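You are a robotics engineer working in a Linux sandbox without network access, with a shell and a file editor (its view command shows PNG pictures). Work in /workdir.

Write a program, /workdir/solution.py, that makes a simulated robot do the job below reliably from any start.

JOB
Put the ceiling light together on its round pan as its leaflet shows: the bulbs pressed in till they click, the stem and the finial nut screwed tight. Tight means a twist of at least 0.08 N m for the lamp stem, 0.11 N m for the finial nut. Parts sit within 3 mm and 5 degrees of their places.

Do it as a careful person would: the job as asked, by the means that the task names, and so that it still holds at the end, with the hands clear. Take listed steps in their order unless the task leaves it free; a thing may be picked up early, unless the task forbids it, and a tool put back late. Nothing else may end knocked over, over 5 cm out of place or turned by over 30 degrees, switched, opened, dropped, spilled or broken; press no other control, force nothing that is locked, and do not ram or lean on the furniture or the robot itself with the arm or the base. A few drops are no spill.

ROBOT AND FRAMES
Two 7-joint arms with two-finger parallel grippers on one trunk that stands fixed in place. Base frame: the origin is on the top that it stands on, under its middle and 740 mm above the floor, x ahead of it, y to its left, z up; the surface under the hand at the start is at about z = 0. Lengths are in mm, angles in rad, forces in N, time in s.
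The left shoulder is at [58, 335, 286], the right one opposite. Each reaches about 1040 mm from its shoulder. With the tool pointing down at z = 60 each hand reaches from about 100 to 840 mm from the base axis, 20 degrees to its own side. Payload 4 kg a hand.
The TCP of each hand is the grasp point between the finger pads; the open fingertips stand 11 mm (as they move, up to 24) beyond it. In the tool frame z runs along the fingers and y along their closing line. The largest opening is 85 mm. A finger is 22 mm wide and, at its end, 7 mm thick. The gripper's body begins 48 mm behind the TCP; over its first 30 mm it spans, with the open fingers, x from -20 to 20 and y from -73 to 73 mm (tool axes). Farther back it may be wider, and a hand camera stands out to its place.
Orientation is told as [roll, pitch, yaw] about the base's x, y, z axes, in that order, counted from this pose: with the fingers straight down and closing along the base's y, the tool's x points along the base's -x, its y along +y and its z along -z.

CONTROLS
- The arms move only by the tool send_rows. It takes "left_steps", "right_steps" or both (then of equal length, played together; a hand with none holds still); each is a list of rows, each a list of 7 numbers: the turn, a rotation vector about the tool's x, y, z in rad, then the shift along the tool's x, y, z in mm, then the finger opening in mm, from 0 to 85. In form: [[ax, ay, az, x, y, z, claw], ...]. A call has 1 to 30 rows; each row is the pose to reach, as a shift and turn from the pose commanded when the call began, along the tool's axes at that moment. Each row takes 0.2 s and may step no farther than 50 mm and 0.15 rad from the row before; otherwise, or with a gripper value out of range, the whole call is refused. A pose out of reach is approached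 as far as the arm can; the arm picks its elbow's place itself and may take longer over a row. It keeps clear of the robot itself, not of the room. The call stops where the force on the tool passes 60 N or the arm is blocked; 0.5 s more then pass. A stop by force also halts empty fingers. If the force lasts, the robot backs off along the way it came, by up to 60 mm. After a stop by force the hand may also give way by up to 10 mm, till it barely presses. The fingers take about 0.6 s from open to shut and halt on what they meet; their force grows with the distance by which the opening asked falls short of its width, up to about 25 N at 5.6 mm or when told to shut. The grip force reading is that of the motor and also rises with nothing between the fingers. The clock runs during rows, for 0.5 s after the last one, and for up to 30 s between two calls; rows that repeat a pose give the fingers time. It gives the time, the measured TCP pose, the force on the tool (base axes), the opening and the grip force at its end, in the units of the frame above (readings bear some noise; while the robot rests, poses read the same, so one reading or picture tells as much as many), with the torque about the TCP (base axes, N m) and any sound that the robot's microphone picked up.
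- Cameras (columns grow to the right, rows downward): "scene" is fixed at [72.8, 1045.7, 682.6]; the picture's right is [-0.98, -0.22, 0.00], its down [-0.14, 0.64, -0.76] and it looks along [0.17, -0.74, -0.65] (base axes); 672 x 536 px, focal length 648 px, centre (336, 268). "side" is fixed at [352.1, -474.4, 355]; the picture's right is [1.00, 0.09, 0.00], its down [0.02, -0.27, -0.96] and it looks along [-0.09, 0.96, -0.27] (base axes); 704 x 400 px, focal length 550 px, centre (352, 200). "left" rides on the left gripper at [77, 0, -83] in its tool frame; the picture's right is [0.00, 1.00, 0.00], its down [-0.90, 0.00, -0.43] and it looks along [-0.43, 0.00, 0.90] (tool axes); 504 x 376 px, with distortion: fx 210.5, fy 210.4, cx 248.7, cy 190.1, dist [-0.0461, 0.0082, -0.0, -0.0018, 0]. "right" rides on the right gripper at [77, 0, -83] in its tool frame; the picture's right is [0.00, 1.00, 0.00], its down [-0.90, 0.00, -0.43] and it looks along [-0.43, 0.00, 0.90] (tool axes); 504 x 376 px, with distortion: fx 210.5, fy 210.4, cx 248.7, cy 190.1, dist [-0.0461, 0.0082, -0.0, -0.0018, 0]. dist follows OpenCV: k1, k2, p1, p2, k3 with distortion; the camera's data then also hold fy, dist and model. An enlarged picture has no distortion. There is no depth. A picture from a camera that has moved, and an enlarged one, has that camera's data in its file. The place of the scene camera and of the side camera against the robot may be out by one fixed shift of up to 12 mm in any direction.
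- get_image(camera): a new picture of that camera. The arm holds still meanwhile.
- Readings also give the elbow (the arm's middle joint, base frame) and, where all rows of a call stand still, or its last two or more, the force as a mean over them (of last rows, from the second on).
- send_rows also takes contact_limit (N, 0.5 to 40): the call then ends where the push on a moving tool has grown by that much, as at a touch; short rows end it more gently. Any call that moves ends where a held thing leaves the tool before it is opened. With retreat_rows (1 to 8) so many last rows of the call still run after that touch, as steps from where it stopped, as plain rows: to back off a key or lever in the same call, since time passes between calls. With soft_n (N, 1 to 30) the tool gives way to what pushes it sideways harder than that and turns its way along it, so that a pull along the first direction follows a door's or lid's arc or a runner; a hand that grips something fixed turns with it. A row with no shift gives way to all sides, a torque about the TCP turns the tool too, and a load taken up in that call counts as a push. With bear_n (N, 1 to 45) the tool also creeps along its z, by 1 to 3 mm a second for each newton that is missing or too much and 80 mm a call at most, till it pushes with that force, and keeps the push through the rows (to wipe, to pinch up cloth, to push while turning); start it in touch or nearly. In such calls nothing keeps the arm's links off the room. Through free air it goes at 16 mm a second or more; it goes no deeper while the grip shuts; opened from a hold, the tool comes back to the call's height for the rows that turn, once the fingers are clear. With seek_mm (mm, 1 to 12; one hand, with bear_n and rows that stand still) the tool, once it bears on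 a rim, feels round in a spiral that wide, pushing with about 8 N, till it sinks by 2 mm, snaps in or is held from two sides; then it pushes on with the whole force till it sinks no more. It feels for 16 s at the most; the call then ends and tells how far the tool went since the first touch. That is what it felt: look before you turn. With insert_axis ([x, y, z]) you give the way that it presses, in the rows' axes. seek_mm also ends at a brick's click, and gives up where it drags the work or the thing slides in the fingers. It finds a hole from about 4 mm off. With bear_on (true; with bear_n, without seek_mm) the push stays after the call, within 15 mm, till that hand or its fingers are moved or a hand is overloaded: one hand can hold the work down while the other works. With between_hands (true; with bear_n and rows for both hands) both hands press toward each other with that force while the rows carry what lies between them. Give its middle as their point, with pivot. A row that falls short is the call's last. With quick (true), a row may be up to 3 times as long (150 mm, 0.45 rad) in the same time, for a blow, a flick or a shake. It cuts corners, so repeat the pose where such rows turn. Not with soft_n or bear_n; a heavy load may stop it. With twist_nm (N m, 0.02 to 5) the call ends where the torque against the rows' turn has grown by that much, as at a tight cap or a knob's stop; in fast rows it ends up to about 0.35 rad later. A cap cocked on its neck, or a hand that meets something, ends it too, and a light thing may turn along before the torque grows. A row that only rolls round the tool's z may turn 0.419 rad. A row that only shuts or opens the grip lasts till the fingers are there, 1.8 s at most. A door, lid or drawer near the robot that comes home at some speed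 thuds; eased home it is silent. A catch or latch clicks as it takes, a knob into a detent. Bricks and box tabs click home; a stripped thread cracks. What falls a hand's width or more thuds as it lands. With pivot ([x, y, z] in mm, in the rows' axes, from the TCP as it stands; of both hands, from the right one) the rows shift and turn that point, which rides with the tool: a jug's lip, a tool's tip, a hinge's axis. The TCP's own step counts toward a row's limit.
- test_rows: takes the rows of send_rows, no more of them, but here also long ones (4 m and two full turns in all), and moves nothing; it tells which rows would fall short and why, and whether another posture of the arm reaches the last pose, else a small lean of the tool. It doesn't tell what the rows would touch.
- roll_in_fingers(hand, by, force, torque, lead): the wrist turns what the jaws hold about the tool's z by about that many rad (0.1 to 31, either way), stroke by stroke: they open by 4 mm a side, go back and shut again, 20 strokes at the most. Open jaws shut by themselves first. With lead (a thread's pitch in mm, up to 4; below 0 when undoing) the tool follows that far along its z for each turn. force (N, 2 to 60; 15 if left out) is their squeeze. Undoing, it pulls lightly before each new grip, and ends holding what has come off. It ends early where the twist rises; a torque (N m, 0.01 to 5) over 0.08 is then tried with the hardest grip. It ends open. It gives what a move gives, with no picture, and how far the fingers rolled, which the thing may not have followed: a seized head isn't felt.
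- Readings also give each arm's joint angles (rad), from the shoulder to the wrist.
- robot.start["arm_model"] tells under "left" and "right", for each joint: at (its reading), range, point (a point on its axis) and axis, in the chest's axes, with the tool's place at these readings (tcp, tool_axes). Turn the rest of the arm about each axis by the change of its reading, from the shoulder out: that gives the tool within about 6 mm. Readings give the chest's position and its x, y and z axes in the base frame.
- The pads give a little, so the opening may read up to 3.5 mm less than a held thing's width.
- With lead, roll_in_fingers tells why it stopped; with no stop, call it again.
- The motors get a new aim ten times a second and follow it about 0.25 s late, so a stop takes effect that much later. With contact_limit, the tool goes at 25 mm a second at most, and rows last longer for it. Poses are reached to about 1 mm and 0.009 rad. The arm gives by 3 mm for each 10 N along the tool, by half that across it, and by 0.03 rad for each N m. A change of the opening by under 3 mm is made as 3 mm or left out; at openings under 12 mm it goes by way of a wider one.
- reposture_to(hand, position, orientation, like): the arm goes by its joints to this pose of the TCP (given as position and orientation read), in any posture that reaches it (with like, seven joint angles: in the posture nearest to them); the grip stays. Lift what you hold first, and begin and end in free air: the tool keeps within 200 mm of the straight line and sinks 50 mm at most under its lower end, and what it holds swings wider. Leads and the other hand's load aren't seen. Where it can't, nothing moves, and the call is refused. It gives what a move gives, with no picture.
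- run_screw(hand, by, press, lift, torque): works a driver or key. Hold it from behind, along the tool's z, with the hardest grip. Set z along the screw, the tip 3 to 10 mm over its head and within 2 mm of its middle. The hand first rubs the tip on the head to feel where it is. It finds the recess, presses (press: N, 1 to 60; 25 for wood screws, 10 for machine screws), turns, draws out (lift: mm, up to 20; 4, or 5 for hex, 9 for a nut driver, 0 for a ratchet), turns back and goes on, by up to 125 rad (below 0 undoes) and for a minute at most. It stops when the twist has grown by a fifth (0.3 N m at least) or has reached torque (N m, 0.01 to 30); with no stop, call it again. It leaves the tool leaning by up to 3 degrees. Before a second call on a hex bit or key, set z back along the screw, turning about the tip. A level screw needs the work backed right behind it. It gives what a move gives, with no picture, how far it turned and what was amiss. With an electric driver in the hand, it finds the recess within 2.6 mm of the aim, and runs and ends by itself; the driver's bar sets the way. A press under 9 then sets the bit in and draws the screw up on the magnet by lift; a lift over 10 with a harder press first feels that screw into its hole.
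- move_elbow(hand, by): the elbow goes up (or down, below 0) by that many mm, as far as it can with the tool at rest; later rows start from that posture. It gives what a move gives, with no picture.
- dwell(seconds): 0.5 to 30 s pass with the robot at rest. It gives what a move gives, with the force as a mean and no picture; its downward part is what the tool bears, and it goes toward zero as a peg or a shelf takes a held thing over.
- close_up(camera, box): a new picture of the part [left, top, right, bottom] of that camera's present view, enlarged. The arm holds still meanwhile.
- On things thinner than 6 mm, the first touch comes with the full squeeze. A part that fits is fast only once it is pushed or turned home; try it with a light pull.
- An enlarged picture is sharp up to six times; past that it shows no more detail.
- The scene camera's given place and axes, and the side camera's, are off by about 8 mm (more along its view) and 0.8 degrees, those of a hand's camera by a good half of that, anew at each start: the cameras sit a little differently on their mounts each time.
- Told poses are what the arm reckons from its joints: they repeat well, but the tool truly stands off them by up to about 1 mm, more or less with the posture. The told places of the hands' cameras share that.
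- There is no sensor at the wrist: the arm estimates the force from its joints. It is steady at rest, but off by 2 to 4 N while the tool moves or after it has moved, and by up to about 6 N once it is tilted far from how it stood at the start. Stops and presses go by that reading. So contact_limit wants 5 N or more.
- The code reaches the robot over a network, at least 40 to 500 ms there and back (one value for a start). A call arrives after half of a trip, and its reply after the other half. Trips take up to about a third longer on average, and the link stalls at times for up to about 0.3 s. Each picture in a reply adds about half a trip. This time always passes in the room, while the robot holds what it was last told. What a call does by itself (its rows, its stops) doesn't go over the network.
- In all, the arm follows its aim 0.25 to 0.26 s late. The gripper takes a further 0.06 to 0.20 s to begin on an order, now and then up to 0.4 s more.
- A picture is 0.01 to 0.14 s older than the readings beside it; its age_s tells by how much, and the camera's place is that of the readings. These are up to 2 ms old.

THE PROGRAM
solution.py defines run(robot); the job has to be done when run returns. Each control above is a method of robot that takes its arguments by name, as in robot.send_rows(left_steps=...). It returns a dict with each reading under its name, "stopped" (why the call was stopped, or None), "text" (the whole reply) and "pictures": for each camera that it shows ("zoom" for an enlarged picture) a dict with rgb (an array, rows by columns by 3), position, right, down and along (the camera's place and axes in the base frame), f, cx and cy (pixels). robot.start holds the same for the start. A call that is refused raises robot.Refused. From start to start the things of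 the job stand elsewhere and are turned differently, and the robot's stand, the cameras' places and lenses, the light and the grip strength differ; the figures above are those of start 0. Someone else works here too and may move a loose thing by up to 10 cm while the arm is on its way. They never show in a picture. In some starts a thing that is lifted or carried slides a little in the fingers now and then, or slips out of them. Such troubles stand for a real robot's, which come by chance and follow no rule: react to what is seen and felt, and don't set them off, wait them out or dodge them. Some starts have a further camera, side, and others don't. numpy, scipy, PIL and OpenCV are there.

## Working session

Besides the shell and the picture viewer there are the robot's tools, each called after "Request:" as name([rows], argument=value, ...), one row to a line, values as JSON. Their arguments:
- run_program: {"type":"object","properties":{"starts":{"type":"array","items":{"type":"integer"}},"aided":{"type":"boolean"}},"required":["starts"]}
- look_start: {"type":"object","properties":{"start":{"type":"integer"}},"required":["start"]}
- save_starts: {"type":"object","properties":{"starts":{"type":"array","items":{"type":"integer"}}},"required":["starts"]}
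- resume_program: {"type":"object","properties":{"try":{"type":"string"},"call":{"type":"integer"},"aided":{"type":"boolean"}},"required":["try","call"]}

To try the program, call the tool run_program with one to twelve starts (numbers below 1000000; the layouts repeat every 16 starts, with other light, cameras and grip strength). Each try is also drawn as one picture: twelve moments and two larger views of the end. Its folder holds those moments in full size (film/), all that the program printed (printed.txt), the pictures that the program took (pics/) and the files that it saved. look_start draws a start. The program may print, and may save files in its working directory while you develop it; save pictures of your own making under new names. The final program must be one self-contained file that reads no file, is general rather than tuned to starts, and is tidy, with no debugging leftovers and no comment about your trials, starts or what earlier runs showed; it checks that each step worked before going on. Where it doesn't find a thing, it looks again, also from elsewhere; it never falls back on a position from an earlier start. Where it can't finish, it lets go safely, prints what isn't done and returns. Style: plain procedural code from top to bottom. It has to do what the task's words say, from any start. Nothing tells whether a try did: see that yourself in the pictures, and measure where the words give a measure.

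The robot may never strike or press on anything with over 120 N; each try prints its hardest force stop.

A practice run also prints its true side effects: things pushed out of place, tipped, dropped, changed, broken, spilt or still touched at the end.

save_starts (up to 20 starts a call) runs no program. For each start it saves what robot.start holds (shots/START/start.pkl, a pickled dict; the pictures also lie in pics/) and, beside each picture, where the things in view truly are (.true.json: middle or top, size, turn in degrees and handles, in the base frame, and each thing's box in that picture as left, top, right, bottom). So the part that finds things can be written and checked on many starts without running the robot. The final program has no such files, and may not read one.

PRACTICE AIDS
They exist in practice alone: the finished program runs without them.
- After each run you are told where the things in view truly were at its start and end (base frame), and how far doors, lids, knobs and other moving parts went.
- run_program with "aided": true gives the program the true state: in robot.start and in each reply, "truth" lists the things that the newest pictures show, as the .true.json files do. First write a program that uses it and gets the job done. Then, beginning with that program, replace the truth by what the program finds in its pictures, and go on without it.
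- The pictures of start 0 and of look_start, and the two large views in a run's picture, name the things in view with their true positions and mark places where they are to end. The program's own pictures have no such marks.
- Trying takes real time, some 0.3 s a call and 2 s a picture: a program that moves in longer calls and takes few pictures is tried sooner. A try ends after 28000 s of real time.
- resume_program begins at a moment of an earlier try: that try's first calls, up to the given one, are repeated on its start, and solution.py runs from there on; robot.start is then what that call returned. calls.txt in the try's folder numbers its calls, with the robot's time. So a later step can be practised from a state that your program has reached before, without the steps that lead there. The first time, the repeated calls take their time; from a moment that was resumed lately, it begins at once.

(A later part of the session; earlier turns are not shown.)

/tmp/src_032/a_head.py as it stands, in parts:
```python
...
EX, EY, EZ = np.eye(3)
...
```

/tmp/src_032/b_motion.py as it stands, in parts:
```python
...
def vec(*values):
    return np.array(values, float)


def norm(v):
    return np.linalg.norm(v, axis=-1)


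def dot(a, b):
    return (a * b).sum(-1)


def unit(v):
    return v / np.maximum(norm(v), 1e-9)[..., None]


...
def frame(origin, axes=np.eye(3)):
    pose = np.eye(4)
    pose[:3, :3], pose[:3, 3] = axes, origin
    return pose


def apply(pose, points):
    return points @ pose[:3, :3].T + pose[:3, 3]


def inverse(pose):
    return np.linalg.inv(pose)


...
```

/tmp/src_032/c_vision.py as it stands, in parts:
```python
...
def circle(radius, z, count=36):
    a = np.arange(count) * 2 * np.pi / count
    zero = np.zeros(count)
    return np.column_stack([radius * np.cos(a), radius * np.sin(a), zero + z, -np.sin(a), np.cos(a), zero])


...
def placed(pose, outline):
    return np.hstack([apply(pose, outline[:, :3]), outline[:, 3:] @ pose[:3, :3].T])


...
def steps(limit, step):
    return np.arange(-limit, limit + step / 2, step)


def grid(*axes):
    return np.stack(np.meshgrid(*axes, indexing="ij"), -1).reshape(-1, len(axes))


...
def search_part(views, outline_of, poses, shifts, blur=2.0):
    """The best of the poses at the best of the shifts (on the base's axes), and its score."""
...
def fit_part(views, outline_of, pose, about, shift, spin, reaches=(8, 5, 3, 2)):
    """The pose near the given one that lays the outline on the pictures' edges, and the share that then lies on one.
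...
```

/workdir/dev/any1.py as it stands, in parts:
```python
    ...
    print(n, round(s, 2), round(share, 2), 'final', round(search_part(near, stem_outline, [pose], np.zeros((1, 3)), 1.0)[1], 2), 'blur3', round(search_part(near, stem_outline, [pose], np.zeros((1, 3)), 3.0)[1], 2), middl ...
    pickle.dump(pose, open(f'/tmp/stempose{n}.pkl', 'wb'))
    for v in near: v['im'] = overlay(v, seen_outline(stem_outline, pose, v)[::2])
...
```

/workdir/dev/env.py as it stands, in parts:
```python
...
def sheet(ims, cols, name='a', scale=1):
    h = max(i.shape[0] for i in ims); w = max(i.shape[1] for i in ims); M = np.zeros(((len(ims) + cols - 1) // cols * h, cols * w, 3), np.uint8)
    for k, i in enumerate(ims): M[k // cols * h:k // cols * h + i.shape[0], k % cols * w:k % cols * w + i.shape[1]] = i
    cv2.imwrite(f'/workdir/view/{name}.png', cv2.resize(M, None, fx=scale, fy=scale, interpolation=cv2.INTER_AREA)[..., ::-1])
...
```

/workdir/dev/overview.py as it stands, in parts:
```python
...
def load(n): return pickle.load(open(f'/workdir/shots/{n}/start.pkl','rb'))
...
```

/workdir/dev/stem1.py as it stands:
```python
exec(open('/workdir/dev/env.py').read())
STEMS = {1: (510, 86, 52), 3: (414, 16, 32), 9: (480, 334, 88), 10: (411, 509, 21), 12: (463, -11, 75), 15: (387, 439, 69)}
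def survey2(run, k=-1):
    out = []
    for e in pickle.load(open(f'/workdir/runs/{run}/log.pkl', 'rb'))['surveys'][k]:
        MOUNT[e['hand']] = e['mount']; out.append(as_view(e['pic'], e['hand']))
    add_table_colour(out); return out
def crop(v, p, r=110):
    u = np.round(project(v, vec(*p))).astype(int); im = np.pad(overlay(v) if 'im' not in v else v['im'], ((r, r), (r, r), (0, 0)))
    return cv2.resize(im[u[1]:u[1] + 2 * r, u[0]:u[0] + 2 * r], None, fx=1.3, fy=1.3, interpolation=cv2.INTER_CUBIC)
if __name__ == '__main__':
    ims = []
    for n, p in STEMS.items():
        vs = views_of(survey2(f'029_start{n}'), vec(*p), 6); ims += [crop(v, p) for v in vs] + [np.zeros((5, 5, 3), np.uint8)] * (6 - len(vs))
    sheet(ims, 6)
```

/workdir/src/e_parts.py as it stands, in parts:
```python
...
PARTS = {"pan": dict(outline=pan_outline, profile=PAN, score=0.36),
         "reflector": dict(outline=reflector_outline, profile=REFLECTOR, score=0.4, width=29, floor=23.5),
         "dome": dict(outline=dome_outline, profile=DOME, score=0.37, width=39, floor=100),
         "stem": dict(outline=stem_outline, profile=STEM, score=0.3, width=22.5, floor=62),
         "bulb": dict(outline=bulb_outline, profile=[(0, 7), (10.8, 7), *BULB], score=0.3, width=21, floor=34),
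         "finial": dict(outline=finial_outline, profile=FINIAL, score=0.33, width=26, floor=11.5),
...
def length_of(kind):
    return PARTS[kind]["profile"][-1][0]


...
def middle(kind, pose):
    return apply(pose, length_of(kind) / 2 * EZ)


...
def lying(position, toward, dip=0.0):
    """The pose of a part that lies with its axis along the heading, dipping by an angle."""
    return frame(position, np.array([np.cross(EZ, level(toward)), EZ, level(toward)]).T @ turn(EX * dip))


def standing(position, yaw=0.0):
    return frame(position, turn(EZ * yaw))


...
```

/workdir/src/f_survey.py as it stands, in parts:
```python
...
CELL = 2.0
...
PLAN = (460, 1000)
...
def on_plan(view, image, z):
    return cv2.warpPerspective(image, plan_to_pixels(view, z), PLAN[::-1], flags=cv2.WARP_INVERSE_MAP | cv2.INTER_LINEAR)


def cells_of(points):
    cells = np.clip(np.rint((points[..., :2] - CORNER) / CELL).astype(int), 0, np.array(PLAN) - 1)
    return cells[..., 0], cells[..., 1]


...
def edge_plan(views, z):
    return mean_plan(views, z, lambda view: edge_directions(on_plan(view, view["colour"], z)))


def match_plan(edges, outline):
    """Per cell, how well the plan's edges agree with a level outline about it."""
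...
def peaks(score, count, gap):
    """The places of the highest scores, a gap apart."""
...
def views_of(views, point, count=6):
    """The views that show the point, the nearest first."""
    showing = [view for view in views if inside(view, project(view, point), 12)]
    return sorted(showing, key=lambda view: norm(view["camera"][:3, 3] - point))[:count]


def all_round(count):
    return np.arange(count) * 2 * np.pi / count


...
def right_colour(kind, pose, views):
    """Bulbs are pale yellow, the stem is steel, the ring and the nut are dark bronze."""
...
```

View /workdir/runs/037_start48/film.png

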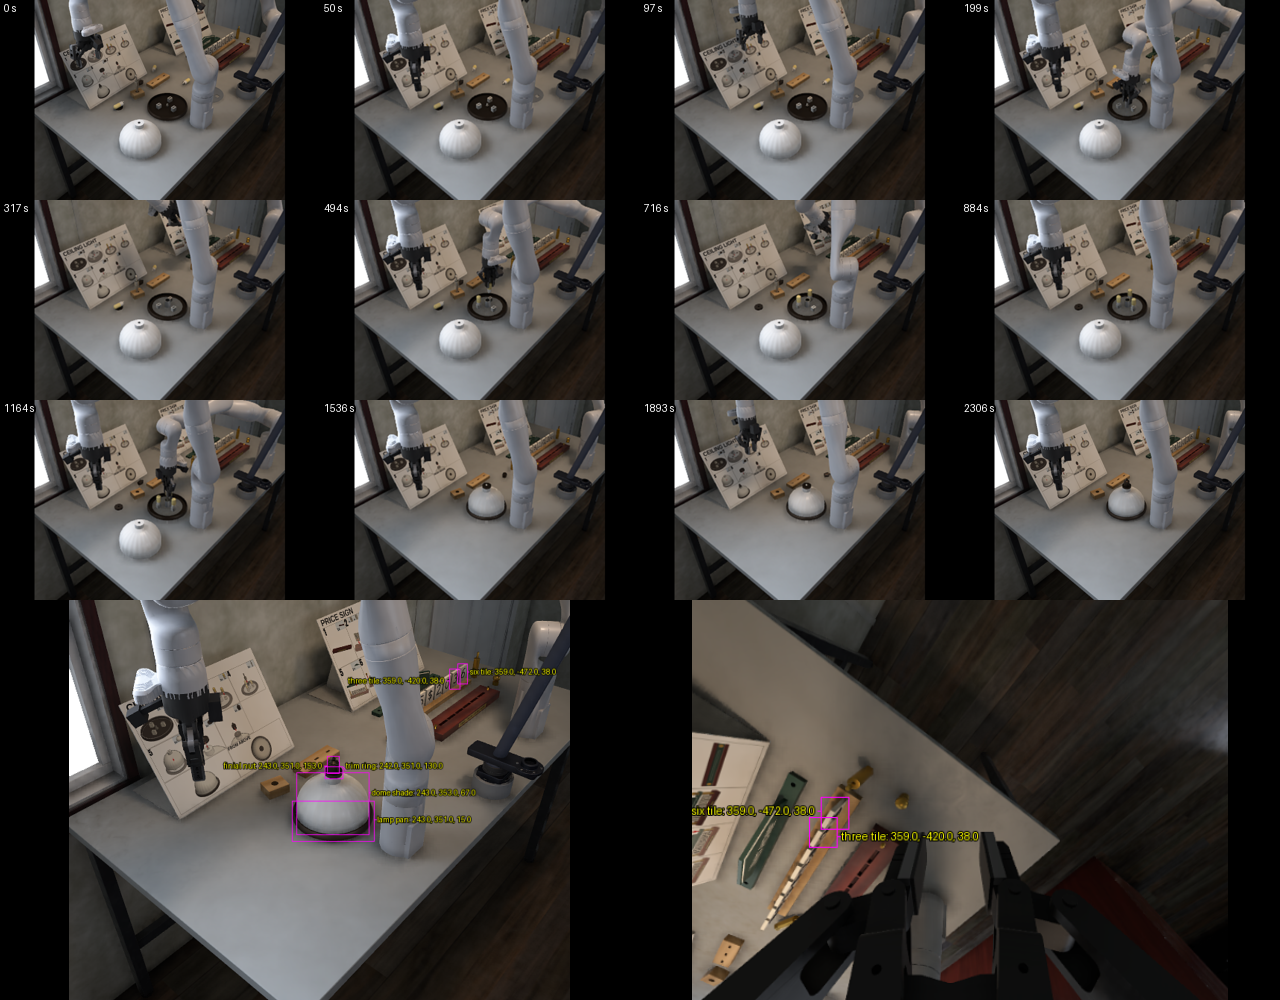

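```bash
cd /workdir && grep -n "#80[3-7] " runs/037_start48/log.txt | cut -c1-220; cat > /tmp/v.py <<'E'
exec(open('/workdir/dev/stem1.py').read().split("if __name__")[0])
ims = []
for run, k in (('027_start48', 0), ('027_start48', -1), ('037_start48', 0), ('037_start48', 1)):
    vs = views_of(survey2(run, k), vec(350, 30, 10), 3); ims += [crop(v, (350, 30, 10), 150) for v in vs]
sheet(ims, 3)
E
python3 /tmp/v.py
```

```text
73:   #803 1828.7 send r [341.2, 78.5, 95.4] [0.0, 0.0, -2.09] w30.4 F[0.7, 0.8, -1.1] q3 0.1 q7 0.1  
75:   #805 1830.4 send r [340.0, 78.8, 91.6] [-0.0, 0.0, -2.1] w30.4 F[0.1, 0.7, -1.7] q3 0.1 q7 0.1  
76:   #806 1834.4 send{'contact_limit': 6} r [340.0, 79.0, 49.5] [-0.0, 0.0, -2.1] w30.4 F[1.1, 0.1, 1.0] q3 0.1 q7 0.1 stopped in row 16 (right hand): touch 
79:   #807 1836.4 send r [340.2, 78.6, 108.4] [-0.0, 0.0, -2.1] w30.4 F[-1.2, 1.1, 0.3] q3 0.1 q7 0.1  
```

View /workdir/view/a.png

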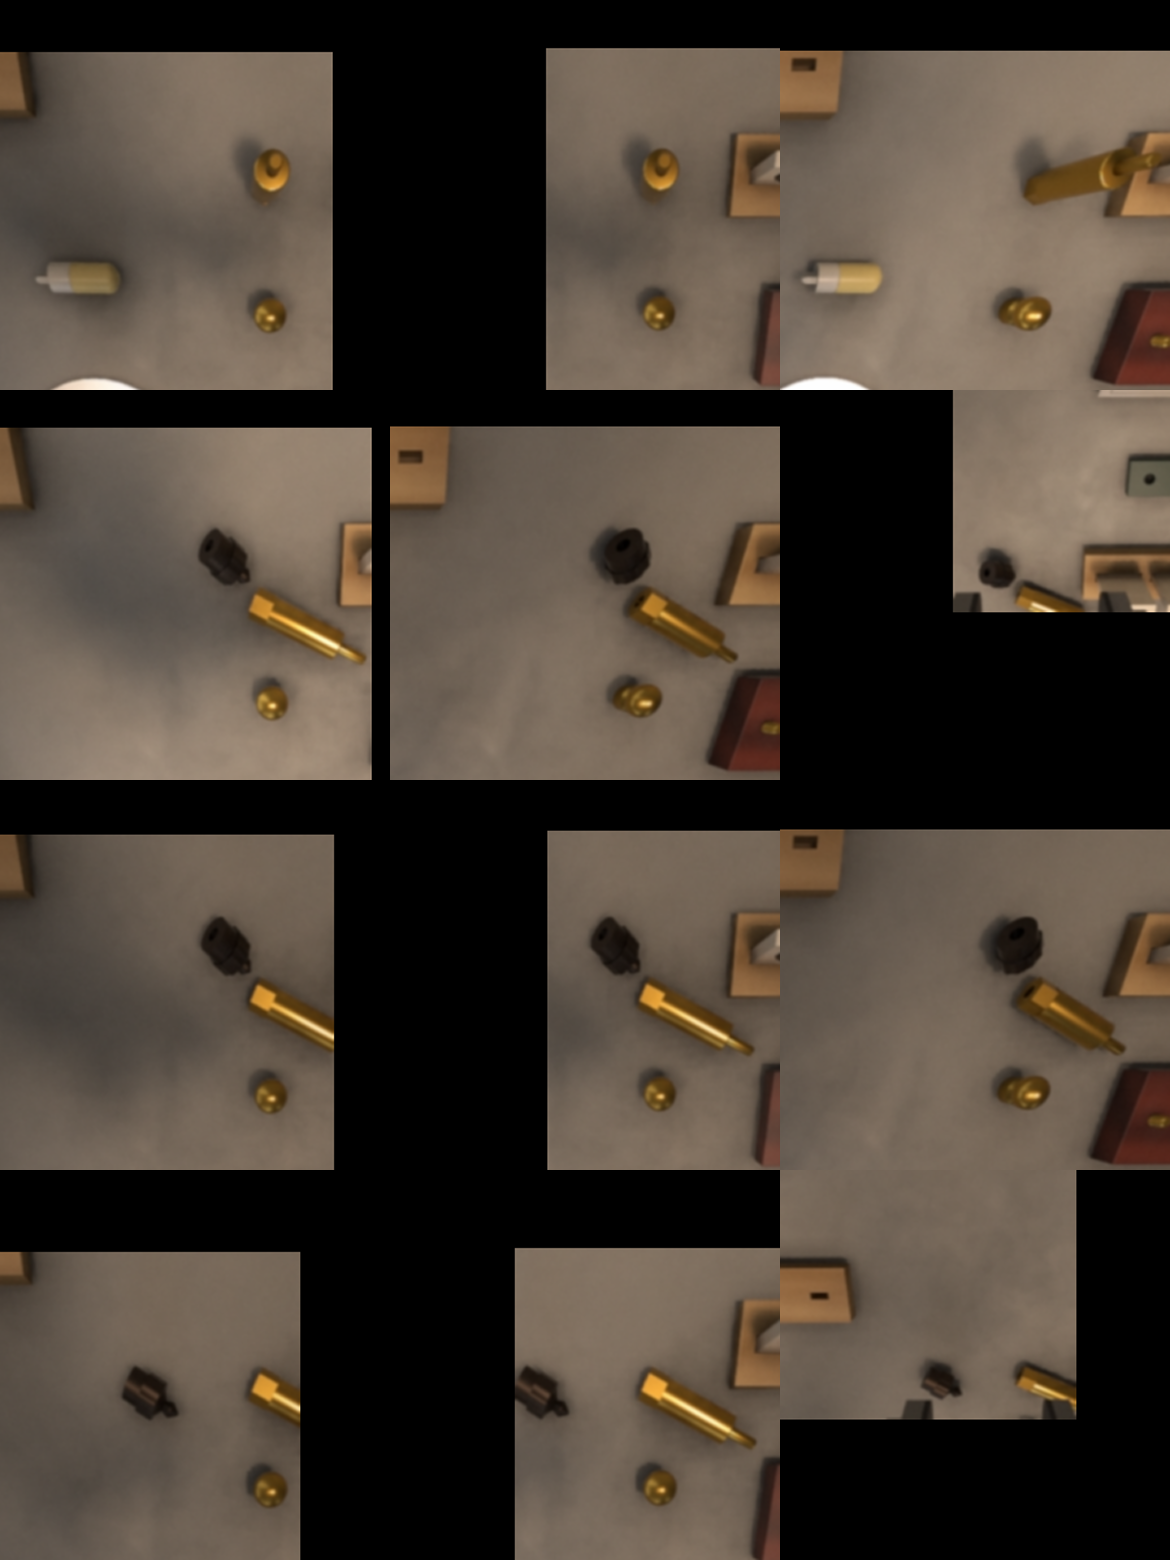

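```bash
cd /workdir && grep -h "TROUBLE" runs/028_*/log.txt runs/030_*/log.txt runs/036_*/log.txt | sed 's/left\|right/X/g' | cut -c1-120 | sort | uniq -c | sort -rn; grep -B3 "met something\|didn't meet" runs/0{26,27,28,29,30,36}_*/log.txt | cut -c1-220 | tail -60
```

```text
      9 !! TROUBLE in set_on_lamp: the bulb didn't go down into its place
      9 !! TROUBLE in pick: no dome was seen
      9 !! TROUBLE in pick: neither hand can get at the stem
      3 !! TROUBLE in pick: the X hand didn't get hold of the reflector
      2 !! TROUBLE in pick: the X hand met something on its way down to the bulb
      1 !! TROUBLE in sight_part: the bulb isn't where it was
      1 !! TROUBLE in set_on_lamp: the reflector didn't go down into its place
      1 !! TROUBLE in pick: the finial slipped out of the X hand
      1 !! TROUBLE in pick: the X hand didn't get hold of the bulb
      1 !! TROUBLE in pick: no ring was seen
      1 !! TROUBLE in hover: the dome slipped out of the X hand
runs/027_start53/log.txt-      fit f362_055_sight_part share 0.89 [433.4, 357.2, 11.5] [119.1, 33.4, 124.7] moved [0.2, 0.3, 1.2]
runs/027_start53/log.txt-   #363 629.9 send l [462.8, 364.3, 86.3] [0.01, -0.0, -1.35] w68.5 F[-0.5, 0.0, -1.0] q3 -0.0 q7 -1.7  
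runs/027_start53/log.txt-   #364 634.1 send{'contact_limit': 6} l [462.9, 364.4, 38.9] [0.01, 0.0, -1.35] w68.5 F[-0.3, 1.8, 1.4] q3 -0.0 q7 -1.7 stopped in row 18 (left hand): touch 
runs/027_start53/log.txt:!! TROUBLE in pick: the left hand met something on its way down to the bulb
--
runs/028_start70/log.txt-      fit f276_052_sight_part share 0.86 [471.8, -180.0, 10.7] [62.9, -72.4, 61.6] moved [-0.3, 0.2, -0.2]
runs/028_start70/log.txt-   #277 565.5 send r [468.6, -200.5, 90.9] [-0.0, -0.01, -1.73] w28.5 F[0.6, 0.4, 0.7] q3 -0.1 q7 1.0  
runs/028_start70/log.txt-   #278 570.7 send{'contact_limit': 6} r [468.2, -201.3, 35.5] [-0.0, -0.01, -1.73] w28.5 F[0.2, 1.5, 1.2] q3 -0.1 q7 1.0 stopped in row 22 (right hand): touch 
runs/028_start70/log.txt:!! TROUBLE in pick: the right hand met something on its way down to the bulb
--
runs/030_start76/log.txt-      fit f213_039_sight_part share 0.87 [362.7, -192.2, 9.9] [-19.1, -119.3, -119.9] moved [0.4, -0.2, -0.2]
runs/030_start76/log.txt-   #214 384.0 send l [363.3, -172.5, 90.4] [0.0, -0.0, 1.53] w28.5 F[-1.1, 1.6, 0.3] q3 -0.2 q7 0.5  
runs/030_start76/log.txt-   #215 388.9 send{'contact_limit': 6} l [363.5, -172.3, 34.6] [0.0, -0.0, 1.53] w28.5 F[-2.7, 0.8, 1.8] q3 -0.2 q7 0.5 stopped in row 21 (left hand): touch 
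runs/030_start76/log.txt:!! TROUBLE in pick: the left hand met something on its way down to the bulb
```

```bash
cd /workdir && free -m; cat dev/mem.py; cat /sys/fs/cgroup/memory.max 2>/dev/null; df -h /workdir | tail -1; du -sh runs
```

```text
               total        used        free      shared  buff/cache   available
Mem:            3984         356        3219          13         653        3628
Swap:              0           0           0
exec(open('/workdir/dev/env.py').read())
import resource, tracemalloc, time
def rss(tag): print(tag, 'peak traced MB', tracemalloc.get_traced_memory()[1] >> 20, 'now', tracemalloc.get_traced_memory()[0] >> 20, 'maxrss', resource.getrusage(resource.RUSAGE_SELF).ru_maxrss >> 10, round(time.process_time()), flush=True); tracemalloc.reset_peak()
tracemalloc.start(); rss('start')
vs = survey_of(0); print(vs[0]['colour'].shape, len(vs)); rss('views'); add_table_colour(vs); rss('tints')
map_table(vs, ORDER); rss('map'); del vs; rss('freed')
for k in ('reflector', 'bulb', 'dome'): plan([t for t in LOOSE if t['kind'] == k][0]); rss('plan ' + k)
meeting_pose('left'); rss('meeting')
/dev/vda        252G  9.8G   72G  13% /
7.9G	runs
```

```bash
cd /workdir && python3 dev/mem.py; grep -c . runs/036_start80/calls.txt; ls -la runs/036_start80/log.pkl
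```

```text
start peak traced MB 0 now 0 maxrss 92 1
(376, 504, 3) 28
views peak traced MB 78 now 60 maxrss 173 1
tints peak traced MB 63 now 60 maxrss 173 1
map peak traced MB 126 now 72 maxrss 237 49
freed peak traced MB 72 now 2 maxrss 237 49
plan reflector peak traced MB 17 now 2 maxrss 237 49
plan bulb peak traced MB 32 now 2 maxrss 237 49
plan dome peak traced MB 42 now 2 maxrss 237 50
meeting peak traced MB 86 now 2 maxrss 237 50
571
-rw-r--r-- 1 agent agent 113415459 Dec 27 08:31 runs/036_start80/log.pkl
```

```bash
cd /workdir && cat > dev/any2.py <<'E'
exec(open('/workdir/dev/stem1.py').read().split("if __name__")[0])
import time
BLOCK = {1: (464, 70), 3: (473, 1), 9: (471, 338), 10: (468, 477), 12: (478, -30), 15: (396, 429)}
def find_fallen(kind, views, spot):
    outline_of, found = PARTS[kind]["outline"], []
    poses = [lying(np.zeros(3), a, dip) @ frame(-length_of(kind) / 2 * EZ)
             for dip in steps(1.5, 0.1) for a in all_round(int(63 * np.cos(dip)) + 1)]
    shapes = [placed(pose, outline_of(apply(inverse(pose), 350 * EZ))) for pose in poses if 0 <= pose[2, 2]]
    around = cv2.circle(np.zeros(PLAN, np.uint8), [int(k) for k in cells_of(spot)[::-1]], int(200 / CELL), 1, -1)
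    for view in views_of(views, spot * vec(1, 1, 0), 3):
        edges, eye, signs = edge_plan([view], 30), view["camera"][:3, 3] - 30 * EZ, 0
        for shape in shapes:
            signs = np.maximum(signs, match_plan(edges, shape) * around)
        for place in peaks(signs, 3, 20):
            near, ray = views_of(views, place + 30 * EZ), place + 30 * EZ + np.outer(np.arange(-24, 75, 3), eye - place) / eye[2]
            pose, s0 = search_part(near, outline_of, poses, ray, 2.0)
            pose, share = fit_part(near, outline_of, pose, pose @ frame(length_of(kind) / 2 * EZ), (3, 3, 3), (0.1, 0.1, 0), (4, 3, 2))
            found.append(search_part(near, outline_of, [pose], np.zeros((1, 3)), 1.0))
            print('   ', place, round(float(signs[cells_of(place)]), 2), round(s0, 2), 'final', round(found[-1][1], 2), middle(kind, pose).round(), pose[:3, 2].round(2), right_colour(kind, pose, near), 'ERR', norm(middle(kind, pose) - T).round(), round(time.time() - t0), flush=True)
    return found
for n in map(int, sys.argv[1:]):
    vs = survey2(f'029_start{n}'); T = vec(*STEMS[n]); t0 = time.time(); print(n, T)
    find_fallen('stem', vs, vec(*BLOCK[n], 100))
E
(python3 dev/any2.py 1 3 9 > /tmp/a1.txt 2>&1 &); python3 dev/any2.py 10 12 15 > /tmp/a2.txt 2>&1; sleep 5; cat /tmp/a1.txt /tmp/a2.txt
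```

```text
1 [510.  86.  52.]
    [476.  12.   0.] 0.55 0.0 final -0.01 [472.  12.   5.] [ 0.05 -0.04  1.  ] False ERR 96.0 26
    [332.  76.   0.] 0.54 0.35 final 0.0 [319.  81.   5.] [-0.92 -0.11 -0.38] True ERR 196.0 33
    [544.  14.   0.] 0.54 0.0 final 0.18 [543.  17.  10.] [ 0.08 -0.01  1.  ] True ERR 87.0 38
    [546.  16.   0.] 0.55 0.0 final 0.08 [547.  17.   7.] [ 0.06 -0.    1.  ] True ERR 90.0 65
    [476.  12.   0.] 0.55 0.0 final -0.01 [472.  12.   5.] [ 0.05 -0.04  1.  ] False ERR 96.0 70
    [332.  70.   0.] 0.54 0.34 final 0.02 [372.  61. 100.] [-0.15 -0.75  0.64] True ERR 148.0 78
    [548. -14.   0.] 0.55 0.0 final 0.06 [549. -32.   5.] [0.05 0.01 1.  ] True ERR 133.0 105
    [562. 208.   0.] 0.55 0.0 final 0.17 [565. 203.   5.] [0.06 0.02 1.  ] True ERR 137.0 111
    [396. 168.   0.] 0.55 0.23 final 0.11 [385. 163.   8.] [-0.29  0.77  0.57] True ERR 154.0 120
3 [414.  16.  32.]
    [ 542. -102.    0.] 0.58 0.0 final 0.18 [ 541. -110.    6.] [ 0.09 -0.03  1.  ] True ERR 181.0 28
    [328. -24.   0.] 0.56 0.35 final 0.04 [344. -20.  56.] [ 0.44  0.8  -0.41] True ERR 82.0 37
    [328.  50.   0.] 0.55 0.47 final 0.13 [341.  48.  51.] [ 0.79 -0.36 -0.49] True ERR 82.0 45
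    [560. 108.   0.] 0.56 0.0 final 0.14 [563. 113.   3.] [0.07 0.01 1.  ] True ERR 180.0 73
    [328.  50.   0.] 0.55 0.47 final 0.13 [341.  48.  51.] [ 0.79 -0.36 -0.49] True ERR 82.0 81
    [326. -30.   0.] 0.55 0.37 final -0.02 [331. -29.  39.] [ 0.52 -0.83 -0.2 ] True ERR 95.0 90
    [326.  48.   0.] 0.6 0.41 final 0.14 [341.  29.  57.] [ 0.81 -0.   -0.59] True ERR 78.0 120
    [326. -26.   0.] 0.59 0.31 final 0.01 [324. -26.  28.] [-0.86 -0.33 -0.38] True ERR 100.0 128
    [544. -90.   0.] 0.57 0.0 final 0.15 [544. -79.   8.] [ 0.09 -0.    1.  ] True ERR 162.0 134
9 [480. 334.  88.]
    [328. 390.   0.] 0.6 0.48 final 0.08 [356. 370.  75.] [ 0.38  0.14 -0.92] True ERR 129.0 31
    [542. 272.   0.] 0.59 0.0 final 0.08 [543. 273.   7.] [0.07 0.04 1.  ] True ERR 120.0 36
    [370. 222.   0.] 0.51 0.36 final -0.05 [370. 222.  32.] [-0.1  -0.14  0.99] True ERR 167.0 44
    [328. 392.   0.] 0.58 0.29 final 0.01 [314. 387.  10.] [ 0.88 -0.4   0.23] True ERR 191.0 75
    [538. 260.   0.] 0.57 0.0 final 0.17 [537. 246.   8.] [0.06 0.   1.  ] True ERR 132.0 80
    [544. 240.   0.] 0.56 0.0 final 0.05 [545. 226.   5.] [ 0.08 -0.02  1.  ] True ERR 151.0 85
    [328. 390.   0.] 0.6 0.51 final -0.05 [366. 325.  94.] [ 0.52 -0.36 -0.78] True ERR 114.0 115
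10 [411. 509.  21.]
    [426. 432.   0.] 0.58 0.0 final -0.07 [420. 430.   6.] [ 0.04 -0.02  1.  ] True ERR 81.0 27
    [540. 438.   0.] 0.55 0.0 final 0.37 [539. 438.   6.] [ 0.03 -0.05  1.  ] True ERR 147.0 32
    [470. 478.   0.] 0.54 0.0 final 0.04 [465. 478.   6.] [0.12 0.03 0.99] False ERR 64.0 36
    [424. 438.   0.] 0.61 0.0 final -0.06 [417. 436.   8.] [0.03 0.01 1.  ] True ERR 75.0 64
    [540. 438.   0.] 0.57 0.0 final 0.37 [539. 438.   6.] [ 0.03 -0.05  1.  ] True ERR 147.0 69
    [468. 478.   0.] 0.53 0.0 final 0.02 [463. 478.   6.] [0.08 0.02 1.  ] False ERR 63.0 74
    [542. 450.   0.] 0.6 0.0 final 0.16 [544. 463.   3.] [0.06 0.01 1.  ] True ERR 141.0 101
    [472. 474.   0.] 0.55 0.0 final -0.13 [466. 489.   4.] [ 0.06 -0.02  1.  ] False ERR 61.0 107
    [538. 430.   0.] 0.52 0.0 final 0.3 [536. 442.   6.] [ 0.06 -0.    1.  ] True ERR 143.0 112
12 [463. -11.  75.]
    [328.  74.   0.] 0.58 0.26 final -0.02 [316.  77.   9.] [ 0.4  -0.38 -0.83] True ERR 184.0 30
    [334.  -2.   0.] 0.56 0.28 final 0.04 [330.  -2.  25.] [ 0.9  -0.21  0.38] True ERR 143.0 39
    [354.   0.   0.] 0.53 0.26 final -0.01 [342.  -2.   4.] [-0.88 -0.25 -0.41] True ERR 141.0 47
    [544. -92.   0.] 0.6 0.0 final 0.21 [ 543. -100.    9.] [0.05 0.01 1.  ] True ERR 136.0 74
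    [328.  74.   0.] 0.59 0.26 final -0.02 [316.  77.   8.] [ 0.41 -0.38 -0.83] True ERR 184.0 83
    [334.  -2.   0.] 0.59 0.28 final 0.04 [330.  -2.  24.] [ 0.9  -0.21  0.37] True ERR 143.0 92
    [336.   0.   0.] 0.58 0.31 final 0.03 [327.   8.  15.] [ 0.91 -0.22  0.36] True ERR 150.0 122
    [330.  72.   0.] 0.58 0.26 final -0.03 [336.  65.  39.] [ 0.92 -0.07  0.39] True ERR 152.0 130
    [548. -78.   0.] 0.57 0.0 final 0.15 [548. -67.   5.] [ 0.08 -0.02  1.  ] True ERR 124.0 136
15 [387. 439.  69.]
    [276. 500.   0.] 0.55 0.56 final 0.0 [274. 501.   9.] [0.93 0.32 0.19] True ERR 142.0 29
    [212. 462.   0.] 0.54 0.24 final 0.06 [218. 461.  58.] [0.09 0.02 1.  ] True ERR 171.0 34
    [276. 426.   0.] 0.54 0.29 final 0.07 [274. 422.   7.] [-0.14  0.07  0.99] True ERR 130.0 40
    [224. 336.   0.] 0.56 0.34 final -0.07 [234. 355.  81.] [ 0.19  0.78 -0.59] True ERR 175.0 68
    [276. 500.   0.] 0.54 0.56 final 0.0 [274. 501.   9.] [0.93 0.32 0.19] True ERR 142.0 73
    [276. 426.   0.] 0.54 0.29 final 0.07 [274. 422.   7.] [-0.14  0.07  0.99] True ERR 130.0 79
    [430. 426.   0.] 0.53 0.0 final 0.02 [422. 423.   7.] [0.1  0.01 0.99] True ERR 73.0 108
    [420. 586.   0.] 0.51 0.0 final -0.01 [411. 594.   6.] [ 0.07 -0.01  1.  ] True ERR 169.0 112
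    [362. 478.   0.] 0.5 0.53 final 0.04 [363. 477.  28.] [ 0.63 -0.29 -0.72] True ERR 61.0 120
```

```bash
cd /workdir && cat > dev/any3.py <<'E'
exec(open('/workdir/dev/stem1.py').read().split("if __name__")[0])
import time
BLOCK = {1: (464, 70), 3: (473, 1), 9: (471, 338), 10: (468, 477), 12: (478, -30), 15: (396, 429)}
kind = 'stem'; outline_of = stem_outline
ims = []
for n in map(int, sys.argv[1:]):
    views = survey2(f'029_start{n}'); T = vec(*STEMS[n]); t0 = time.time(); spot = vec(*BLOCK[n], 0)
    true = pickle.load(open(f'/tmp/stempose{n}.pkl', 'rb'))
    around = cv2.circle(np.zeros(PLAN, np.uint8), [int(k) for k in cells_of(spot)[::-1]], int(200 / CELL), 1, -1)
    for view in views_of(views, spot, 4):
        edges, eye, signs = edge_plan([view], 30), view["camera"][:3, 3], 0
        for dip in (0, 0.45, 0.7, 0.9, 1.1):
            pose = lying(np.zeros(3), 0, -dip) @ frame(-62 * EZ)
            shape = placed(pose, outline_of(apply(inverse(pose), 350 * EZ)))
            for a in all_round(60):
                signs = np.maximum(signs, np.minimum(*[match_plan(edges, placed(standing(np.zeros(3), a), shape[s * shape[:, 1] > 0])) for s in (1, -1)]) * around)
        m = middle(kind, true); q = eye + (m - eye) * (eye[2] - 30) / (eye[2] - m[2])
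        ps = peaks(signs, 12, 20)
        print(n, 'app dip', np.arcsin(dot(true[:3, 2], unit(eye - m))).round(2), [(int(norm(p[:2] - q[:2])), round(float(signs[cells_of(p)]), 2)) for p in ps], round(time.time() - t0), flush=True)
        r, c = cells_of(spot); im = np.clip(on_plan(view, view['colour'], 30), 0, 255).astype(np.uint8)
        for k, p in enumerate(ps[:5]): cv2.putText(im, str(k), [int(x) for x in cells_of(p)[::-1]], 0, 0.3, (255, 0, 0))
        ims.append(cv2.resize(im[r - 80:r + 80, c - 80:c + 80], None, fx=2, fy=2, interpolation=cv2.INTER_CUBIC))
sheet(ims, 4, 'a' + sys.argv[1])
E
(python3 dev/any3.py 1 3 9 > /tmp/a1.txt 2>&1 &); python3 dev/any3.py 10 12 15 > /tmp/a2.txt 2>&1; sleep 8; cat /tmp/a1.txt /tmp/a2.txt
```

```text
1 app dip 0.47 [(117, 0.5), (133, 0.47), (87, 0.46), (111, 0.44), (127, 0.44), (156, 0.42), (155, 0.42), (113, 0.42), (135, 0.41), (128, 0.4), (179, 0.4), (189, 0.4)] 21
1 app dip 0.47 [(161, 0.47), (190, 0.46), (209, 0.46), (122, 0.44), (87, 0.44), (159, 0.43), (139, 0.42), (57, 0.4), (179, 0.39), (82, 0.38), (101, 0.38), (140, 0.38)] 43
1 app dip 0.64 [(126, 0.5), (67, 0.48), (95, 0.47), (186, 0.45), (120, 0.45), (148, 0.45), (167, 0.44), (195, 0.44), (0, 0.44), (147, 0.43), (143, 0.43), (87, 0.41)] 64
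1 app dip 0.2 [(176, 0.51), (213, 0.47), (25, 0.46), (232, 0.45), (115, 0.43), (133, 0.43), (86, 0.42), (123, 0.42), (190, 0.42), (161, 0.42), (177, 0.41), (190, 0.41)] 85
3 app dip -0.38 [(168, 0.49), (199, 0.46), (170, 0.46), (128, 0.45), (101, 0.44), (26, 0.44), (37, 0.41), (172, 0.39), (42, 0.39), (118, 0.39), (108, 0.38), (106, 0.38)] 21
3 app dip -0.38 [(106, 0.45), (142, 0.45), (40, 0.42), (16, 0.41), (100, 0.4), (106, 0.4), (129, 0.4), (155, 0.39), (46, 0.38), (16, 0.38), (62, 0.37), (174, 0.37)] 42
3 app dip -0.52 [(137, 0.51), (178, 0.48), (188, 0.47), (82, 0.46), (210, 0.45), (106, 0.44), (129, 0.43), (62, 0.43), (176, 0.42), (91, 0.42), (167, 0.42), (112, 0.41)] 63
3 app dip -0.13 [(174, 0.51), (117, 0.49), (99, 0.48), (64, 0.47), (195, 0.47), (168, 0.46), (194, 0.46), (147, 0.46), (161, 0.45), (32, 0.45), (104, 0.45), (0, 0.44)] 84
9 app dip 1.23 [(147, 0.47), (101, 0.47), (142, 0.46), (89, 0.46), (74, 0.46), (149, 0.45), (142, 0.44), (127, 0.44), (128, 0.44), (123, 0.44), (81, 0.43), (174, 0.41)] 21
9 app dip 1.09 [(183, 0.46), (78, 0.45), (161, 0.45), (94, 0.45), (112, 0.44), (171, 0.42), (133, 0.41), (129, 0.41), (114, 0.41), (213, 0.4), (79, 0.4), (113, 0.4)] 41
9 app dip 0.75 [(164, 0.48), (184, 0.44), (134, 0.44), (204, 0.44), (230, 0.43), (90, 0.42), (70, 0.42), (16, 0.42), (192, 0.42), (152, 0.42), (92, 0.41), (69, 0.41)] 62
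9 app dip 0.67 [(238, 0.48), (20, 0.46), (196, 0.45), (217, 0.45), (192, 0.44), (95, 0.44), (259, 0.44), (217, 0.42), (99, 0.41), (164, 0.41), (77, 0.39), (130, 0.39)] 83
10 app dip -0.58 [(169, 0.48), (84, 0.46), (93, 0.45), (195, 0.45), (110, 0.45), (101, 0.44), (225, 0.43), (14, 0.4), (109, 0.39), (151, 0.38), (31, 0.38), (87, 0.38)] 21
10 app dip -0.58 [(177, 0.46), (96, 0.46), (84, 0.46), (105, 0.45), (114, 0.44), (8, 0.42), (156, 0.41), (181, 0.4), (99, 0.39), (192, 0.39), (119, 0.38), (31, 0.38)] 42
10 app dip -0.84 [(163, 0.5), (185, 0.47), (94, 0.46), (206, 0.45), (114, 0.45), (104, 0.42), (8, 0.42), (226, 0.41), (165, 0.4), (136, 0.39), (116, 0.38), (147, 0.37)] 64
10 app dip -0.18 [(165, 0.5), (166, 0.48), (185, 0.47), (103, 0.46), (215, 0.46), (84, 0.45), (145, 0.44), (147, 0.43), (83, 0.41), (28, 0.41), (96, 0.41), (60, 0.39)] 86
12 app dip 1.0 [(149, 0.44), (166, 0.44), (69, 0.42), (88, 0.41), (43, 0.4), (67, 0.4), (154, 0.39), (112, 0.38), (59, 0.37), (192, 0.37), (3, 0.37), (68, 0.37)] 22
12 app dip 1.0 [(153, 0.48), (179, 0.46), (71, 0.46), (44, 0.44), (121, 0.44), (153, 0.44), (69, 0.43), (100, 0.42), (166, 0.4), (122, 0.39), (173, 0.39), (61, 0.39)] 42
12 app dip 0.53 [(196, 0.5), (155, 0.48), (137, 0.47), (226, 0.46), (141, 0.46), (86, 0.46), (62, 0.45), (166, 0.45), (26, 0.45), (120, 0.44), (109, 0.44), (192, 0.43)] 63
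12 app dip 1.01 [(119, 0.53), (100, 0.51), (112, 0.47), (142, 0.46), (73, 0.46), (202, 0.46), (163, 0.45), (103, 0.45), (180, 0.44), (132, 0.44), (184, 0.44), (76, 0.44)] 84
15 app dip 1.41 [(94, 0.47), (115, 0.46), (149, 0.41), (74, 0.4), (59, 0.36), (129, 0.36), (144, 0.35), (134, 0.35), (57, 0.34), (170, 0.34), (193, 0.33), (119, 0.32)] 21
15 app dip 1.41 [(199, 0.47), (140, 0.44), (81, 0.44), (143, 0.41), (204, 0.4), (65, 0.39), (177, 0.39), (195, 0.38), (123, 0.38), (86, 0.38), (186, 0.38), (164, 0.36)] 42
15 app dip 0.97 [(66, 0.46), (61, 0.46), (85, 0.46), (45, 0.42), (175, 0.4), (169, 0.39), (148, 0.38), (196, 0.38), (205, 0.36), (174, 0.35), (105, 0.35), (173, 0.34)] 63
15 app dip 0.97 [(198, 0.5), (134, 0.5), (154, 0.48), (177, 0.48), (61, 0.45), (63, 0.45), (148, 0.44), (83, 0.43), (35, 0.41), (47, 0.39), (133, 0.38), (143, 0.37)] 84
```

```bash
cd /workdir && cat > dev/any4.py <<'E'
exec(open('/workdir/dev/stem1.py').read().split("if __name__")[0])
import time
BLOCK = {1: (464, 70), 3: (473, 1), 9: (471, 338), 10: (468, 477), 12: (478, -30), 15: (396, 429)}
def find_fallen(kind, views, spot):
    outline_of, half, near, rough = PARTS[kind]["outline"], length_of(kind) / 2, views_of(views, spot + 30 * EZ), []
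    for dip in steps(1.5, 0.125):
        for a in all_round(int(50 * np.cos(dip)) + 1):
            pose = lying(spot + (15 + half * abs(np.sin(dip))) * EZ, a, dip) @ frame(-half * EZ)
            shifts = grid(steps(92, 4), steps(92, 4), steps(96, 8)) @ pose[:3, :3].T
            rough.append(search_part(near, lambda eye: outline_of(eye)[::3], [pose], shifts[(abs(shifts[:, 2]) < 15) & (norm(shifts) < 90)], 2.5))
    for pose, s0 in sorted(rough, key=lambda item: -item[1])[:16]:
        near = views_of(views, middle(kind, pose)); p0 = pose
        pose, share = fit_part(near, outline_of, pose, pose @ frame(half * EZ), (3, 3, 5), (0.1, 0.1, 0), (6, 4, 3, 2))
        s = search_part(near, outline_of, [pose], np.zeros((1, 3)), 1.0)[1]
        print('   ', round(s0, 2), 'final', round(s, 2), 'share', round(share, 2), middle(kind, pose).round(), pose[:3, 2].round(2), right_colour(kind, pose, near), 'ERR', norm(middle(kind, p0) - T).round(), norm(middle(kind, pose) - T).round(), round(dot(true[:3, 2], pose[:3, 2]), 3), round(time.time() - t0), flush=True)
    pickle.dump(rough, open(f'/tmp/rough{n}.pkl', 'wb'))
for n in map(int, sys.argv[1:]):
    vs = survey2(f'029_start{n}'); T = vec(*STEMS[n]); t0 = time.time(); print(n, T); true = pickle.load(open(f'/tmp/stempose{n}.pkl', 'rb'))
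    find_fallen('stem', vs, vec(*BLOCK[n], 0))
E
(python3 dev/any4.py 1 > /tmp/a1.txt 2>&1 &); python3 dev/any4.py 10 > /tmp/a2.txt 2>&1; sleep 8; cat /tmp/a1.txt /tmp/a2.txt
```

```text
10 [411. 509.  21.]
    0.49 final 0.49 share 0.54 [412. 508.  20.] [-0.76  0.6  -0.27] True ERR 3.0 1.0 1.0 194
    0.44 final 0.43 share 0.53 [412. 510.  22.] [-0.72  0.55 -0.42] True ERR 5.0 2.0 0.986 194
    0.42 final 0.17 share 0.43 [520. 446.  59.] [-0.24 -0.21 -0.95] True ERR 133.0 132.0 0.305 194
    0.42 final 0.32 share 0.38 [514. 449.  23.] [-0.27  0.9  -0.36] True ERR 119.0 119.0 0.831 194
    0.42 final 0.34 share 0.51 [515. 446.  56.] [-0.01 -0.73 -0.68] True ERR 130.0 127.0 -0.249 195
    0.42 final 0.48 share 0.56 [412. 509.  23.] [-0.75  0.58 -0.32] True ERR 5.0 2.0 0.998 195
    0.41 final 0.34 share 0.52 [516. 453.  61.] [-0.01 -0.79 -0.61] True ERR 127.0 125.0 -0.304 195
    0.41 final 0.31 share 0.48 [419. 510.  33.] [-0.66  0.56 -0.49] True ERR 16.0 15.0 0.969 195
    0.41 final 0.23 share 0.4 [507. 468.  65.] [0.24 0.22 0.95] True ERR 116.0 114.0 -0.303 195
    0.41 final 0.21 share 0.35 [525. 419.  58.] [-0.17 -0.39 -0.91] True ERR 150.0 150.0 0.139 195
    0.4 final 0.49 share 0.56 [412. 509.  20.] [-0.76  0.59 -0.27] True ERR 3.0 1.0 1.0 195
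    0.4 final 0.23 share 0.43 [508. 487.  66.] [ 0.23 -0.23  0.95] True ERR 111.0 109.0 -0.564 195
    0.4 final 0.22 share 0.37 [541. 441.  62.] [-0.25  0.23 -0.94] True ERR 154.0 152.0 0.578 196
    0.4 final 0.28 share 0.35 [509. 458.  41.] [-0.27  0.75 -0.6 ] True ERR 113.0 112.0 0.811 196
    0.4 final 0.32 share 0.48 [420. 518.  40.] [-0.7   0.43 -0.56] True ERR 25.0 23.0 0.942 196
    0.4 final 0.33 share 0.5 [413. 515.  43.] [ 0.66 -0.49  0.57] True ERR 24.0 23.0 -0.944 196
```

```bash
cd /workdir && cat /tmp/a1.txt; (python3 dev/any4.py 3 9 > /tmp/a1.txt 2>&1 &); python3 dev/any4.py 12 15 > /tmp/a2.txt 2>&1; sleep 25; cat /tmp/a1.txt /tmp/a2.txt | cut -c1-120
```

```text
3 [414.  16.  32.]
    0.47 final 0.53 share 0.61 [415.  16.  32.] [-0.93  0.35 -0.07] True ERR 3.0 1.0 1.0 205
    0.43 final 0.37 share 0.47 [417.  17.  39.] [-0.89  0.32 -0.32] True ERR 4.0 8.0 0.967 205
    0.43 final 0.48 share 0.58 [415.  16.  33.] [-0.93  0.34 -0.11] True ERR 4.0 2.0 0.999 205
    0.41 final 0.38 share 0.55 [417.  19.  35.] [-0.95  0.27 -0.14] True ERR 6.0 6.0 0.994 205
    0.41 final 0.21 share 0.35 [520.  67.  66.] [-0.23  0.21 -0.95] True ERR 124.0 122.0 0.349 206
    0.41 final 0.29 share 0.41 [419.  19.  22.] [-0.88  0.42 -0.21] True ERR 13.0 11.0 0.986 206
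    0.4 final 0.38 share 0.53 [417.  19.  37.] [-0.94  0.24 -0.24] True ERR 4.0 6.0 0.979 206
    0.39 final 0.28 share 0.4 [514.  10.  62.] [-0.13  0.32 -0.94] True ERR 106.0 105.0 0.299 206
    0.39 final 0.5 share 0.6 [414.  15.  31.] [-0.93  0.37 -0.04] True ERR 6.0 2.0 0.999 206
    0.38 final 0.24 share 0.42 [523.  38.  67.] [-0.18 -0.27 -0.95] True ERR 117.0 116.0 0.135 206
    0.38 final 0.33 share 0.42 [518.  57.  81.] [-0.08 -0.27 -0.96] True ERR 123.0 121.0 0.048 207
    0.38 final 0.28 share 0.4 [422.  25.  18.] [-0.81  0.54 -0.23] True ERR 20.0 19.0 0.961 207
    0.38 final 0.24 share 0.39 [513.   1.  58.] [-0.16  0.4  -0.9 ] True ERR 105.0 103.0 0.353 207
    0.37 final 0.21 share 0.35 [514. -15.  62.] [-0.23  0.67 -0.71] True ERR 111.0 109.0 0.495 207
    0.37 final 0.3 share 0.45 [517. -13.  87.] [-0.11 -0.41 -0.91] True ERR 118.0 120.0 0.021 207
    0.37 final 0.35 share 0.39 [516. -10.  29.] [-0.   -0.87 -0.5 ] True ERR 106.0 105.0 -0.27 207
9 [480. 334.  88.]
    0.39 final 0.29 share 0.36 [512. 333.  57.] [-0.14  0.47 -0.87] True ERR 44.0 45.0 -0.87 117
    0.37 final 0.28 share 0.33 [511. 312.  37.] [-0.12  0.77 -0.63] True ERR 62.0 63.0 -0.628 117
    0.36 final 0.28 share 0.34 [513. 332.  60.] [-0.16  0.42 -0.89] True ERR 45.0 44.0 -0.891 117
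    0.36 final 0.28 share 0.34 [511. 335.  57.] [-0.1   0.42 -0.9 ] True ERR 45.0 43.0 -0.902 117
    0.36 final 0.28 share 0.41 [512. 341.  58.] [-0.14  0.28 -0.95] True ERR 43.0 44.0 -0.951 117
    0.36 final 0.31 share 0.48 [514. 341.  22.] [ 0.02 -0.97 -0.25] True ERR 74.0 74.0 -0.25 117
    0.35 final 0.23 share 0.34 [510. 310.  31.] [-0.13  0.89 -0.43] True ERR 69.0 68.0 -0.429 117
    0.35 final 0.22 share 0.4 [515. 329.  57.] [-0.25  0.49 -0.83] True ERR 46.0 47.0 -0.833 117
    0.35 final 0.15 share 0.21 [397. 379.  24.] [-0.04 -0.92  0.38] True ERR 115.0 115.0 0.383 117
    0.35 final 0.17 share 0.24 [394. 379.  21.] [-0.14 -0.96  0.24] True ERR 116.0 117.0 0.244 117
    0.35 final 0.21 share 0.33 [514. 332.  61.] [-0.27 -0.15 -0.95] True ERR 43.0 43.0 -0.949 117
    0.34 final 0.22 share 0.23 [404. 388.  27.] [ 0.12 -0.92  0.38] True ERR 112.0 112.0 0.384 117
    0.34 final 0.25 share 0.37 [525. 404.  84.] [-0.15 -0.38 -0.91] True ERR 83.0 83.0 -0.912 118
    0.34 final 0.27 share 0.42 [516. 340.  26.] [ 0.06 -0.92 -0.39] True ERR 72.0 72.0 -0.387 118
    0.34 final 0.22 share 0.41 [457. 267.  45.] [0.11 0.8  0.59] True ERR 84.0 83.0 0.589 118
    0.34 final 0.19 share 0.32 [516. 342.  57.] [-0.29  0.31 -0.91] True ERR 49.0 48.0 -0.906 118
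12 [463. -11.  75.]
    0.45 final 0.32 share 0.43 [516. -47.  52.] [-0.12  0.62 -0.77] True ERR 69.0 68.0 -0.452 224
    0.41 final 0.38 share 0.44 [518. -32.  17.] [ 0.02  0.96 -0.26] True ERR 82.0 83.0 0.086 224
    0.41 final 0.18 share 0.46 [520. -44.  50.] [-0.26  0.62 -0.74] True ERR 70.0 70.0 -0.387 224
    0.41 final 0.32 share 0.42 [516. -53.  52.] [-0.12  0.68 -0.72] True ERR 70.0 71.0 -0.383 224
    0.4 final 0.26 share 0.46 [520. -23.  63.] [-0.21  0.28 -0.94] True ERR 61.0 60.0 -0.693 224
    0.4 final 0.3 share 0.4 [517. -29.  59.] [-0.12  0.31 -0.94] True ERR 60.0 59.0 -0.71 224
    0.4 final 0.2 share 0.39 [519. -51.  44.] [-0.26  0.75 -0.6 ] True ERR 76.0 75.0 -0.218 224
    0.4 final 0.38 share 0.42 [518. -27.  15.] [ 0.02  0.98 -0.17] True ERR 84.0 83.0 0.175 224
    0.39 final 0.28 share 0.44 [515. -62.  40.] [-0.11  0.89 -0.45] True ERR 83.0 81.0 -0.067 225
    0.39 final 0.27 share 0.41 [515. -36.  74.] [0.18 0.39 0.9 ] True ERR 58.0 58.0 0.897 225
    0.38 final 0.31 share 0.42 [540. -54.  64.] [-0.22 -0.25 -0.94] True ERR 88.0 88.0 -0.875 225
    0.38 final 0.23 share 0.33 [425.  41.  59.] [-0.32  0.65 -0.69] True ERR 67.0 66.0 -0.314 225
    0.38 final 0.35 share 0.44 [518. -31.  26.] [ 0.02  0.93 -0.36] True ERR 79.0 76.0 -0.009 225
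    0.37 final 0.34 share 0.44 [517. -42.   9.] [ 0.03 -0.99 -0.16] True ERR 92.0 91.0 -0.487 225
    0.37 final 0.38 share 0.42 [519. -41.  46.] [ 0.    0.75 -0.66] True ERR 70.0 70.0 -0.335 225
    0.37 final 0.27 share 0.4 [520. -51.   3.] [ 0.09 -1.   -0.01] True ERR 100.0 100.0 -0.377 225
15 [387. 439.  69.]
    0.39 final 0.2 share 0.41 [351. 484.  15.] [-0.43  0.86 -0.29] True ERR 79.0 79.0 -0.059 144
    0.39 final 0.22 share 0.38 [361. 501.  40.] [-0.51  0.48 -0.71] True ERR 71.0 73.0 -0.526 144
    0.38 final 0.21 share 0.36 [355. 499.  37.] [-0.58  0.59 -0.56] True ERR 75.0 75.0 -0.349 144
    0.38 final 0.17 share 0.37 [353. 493.  43.] [-0.44  0.58 -0.68] True ERR 68.0 69.0 -0.49 144
    0.37 final 0.18 share 0.37 [359. 486.  35.] [-0.48  0.73 -0.48] True ERR 64.0 64.0 -0.261 144
    0.37 final 0.19 share 0.38 [355. 494.  30.] [-0.58  0.66 -0.48] True ERR 73.0 74.0 -0.253 144
    0.37 final 0.19 share 0.4 [350. 494.  23.] [ 0.53 -0.75  0.4 ] True ERR 81.0 81.0 0.176 144
    0.37 final 0.21 share 0.38 [352. 497.  24.] [-0.62  0.7  -0.35] True ERR 82.0 82.0 -0.119 145
    0.37 final 0.19 share 0.34 [362. 487.  35.] [-0.44  0.68 -0.59] True ERR 64.0 64.0 -0.382 145
    0.37 final 0.17 share 0.37 [348. 503.  17.] [-0.58  0.78 -0.22] True ERR 91.0 91.0 0.021 145
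    0.37 final 0.21 share 0.36 [355. 503.  38.] [-0.63  0.53 -0.57] True ERR 79.0 78.0 -0.357 145
    0.36 final 0.16 share 0.37 [350. 494.  23.] [-0.51  0.78 -0.36] True ERR 81.0 80.0 -0.128 145
    0.36 final 0.2 share 0.34 [345. 401.  30.] [-0.66 -0.56 -0.49] True ERR 68.0 69.0 -0.478 145
    0.36 final 0.17 share 0.36 [353. 485.  15.] [ 0.51 -0.82  0.25] True ERR 78.0 78.0 0.015 145
    0.35 final 0.14 share 0.36 [343. 393.  44.] [-0.58 -0.41 -0.7 ] True ERR 68.0 68.0 -0.662 146
    0.35 final 0.19 share 0.36 [350. 498.  27.] [ 0.57 -0.7   0.44] True ERR 80.0 82.0 0.211 146
```

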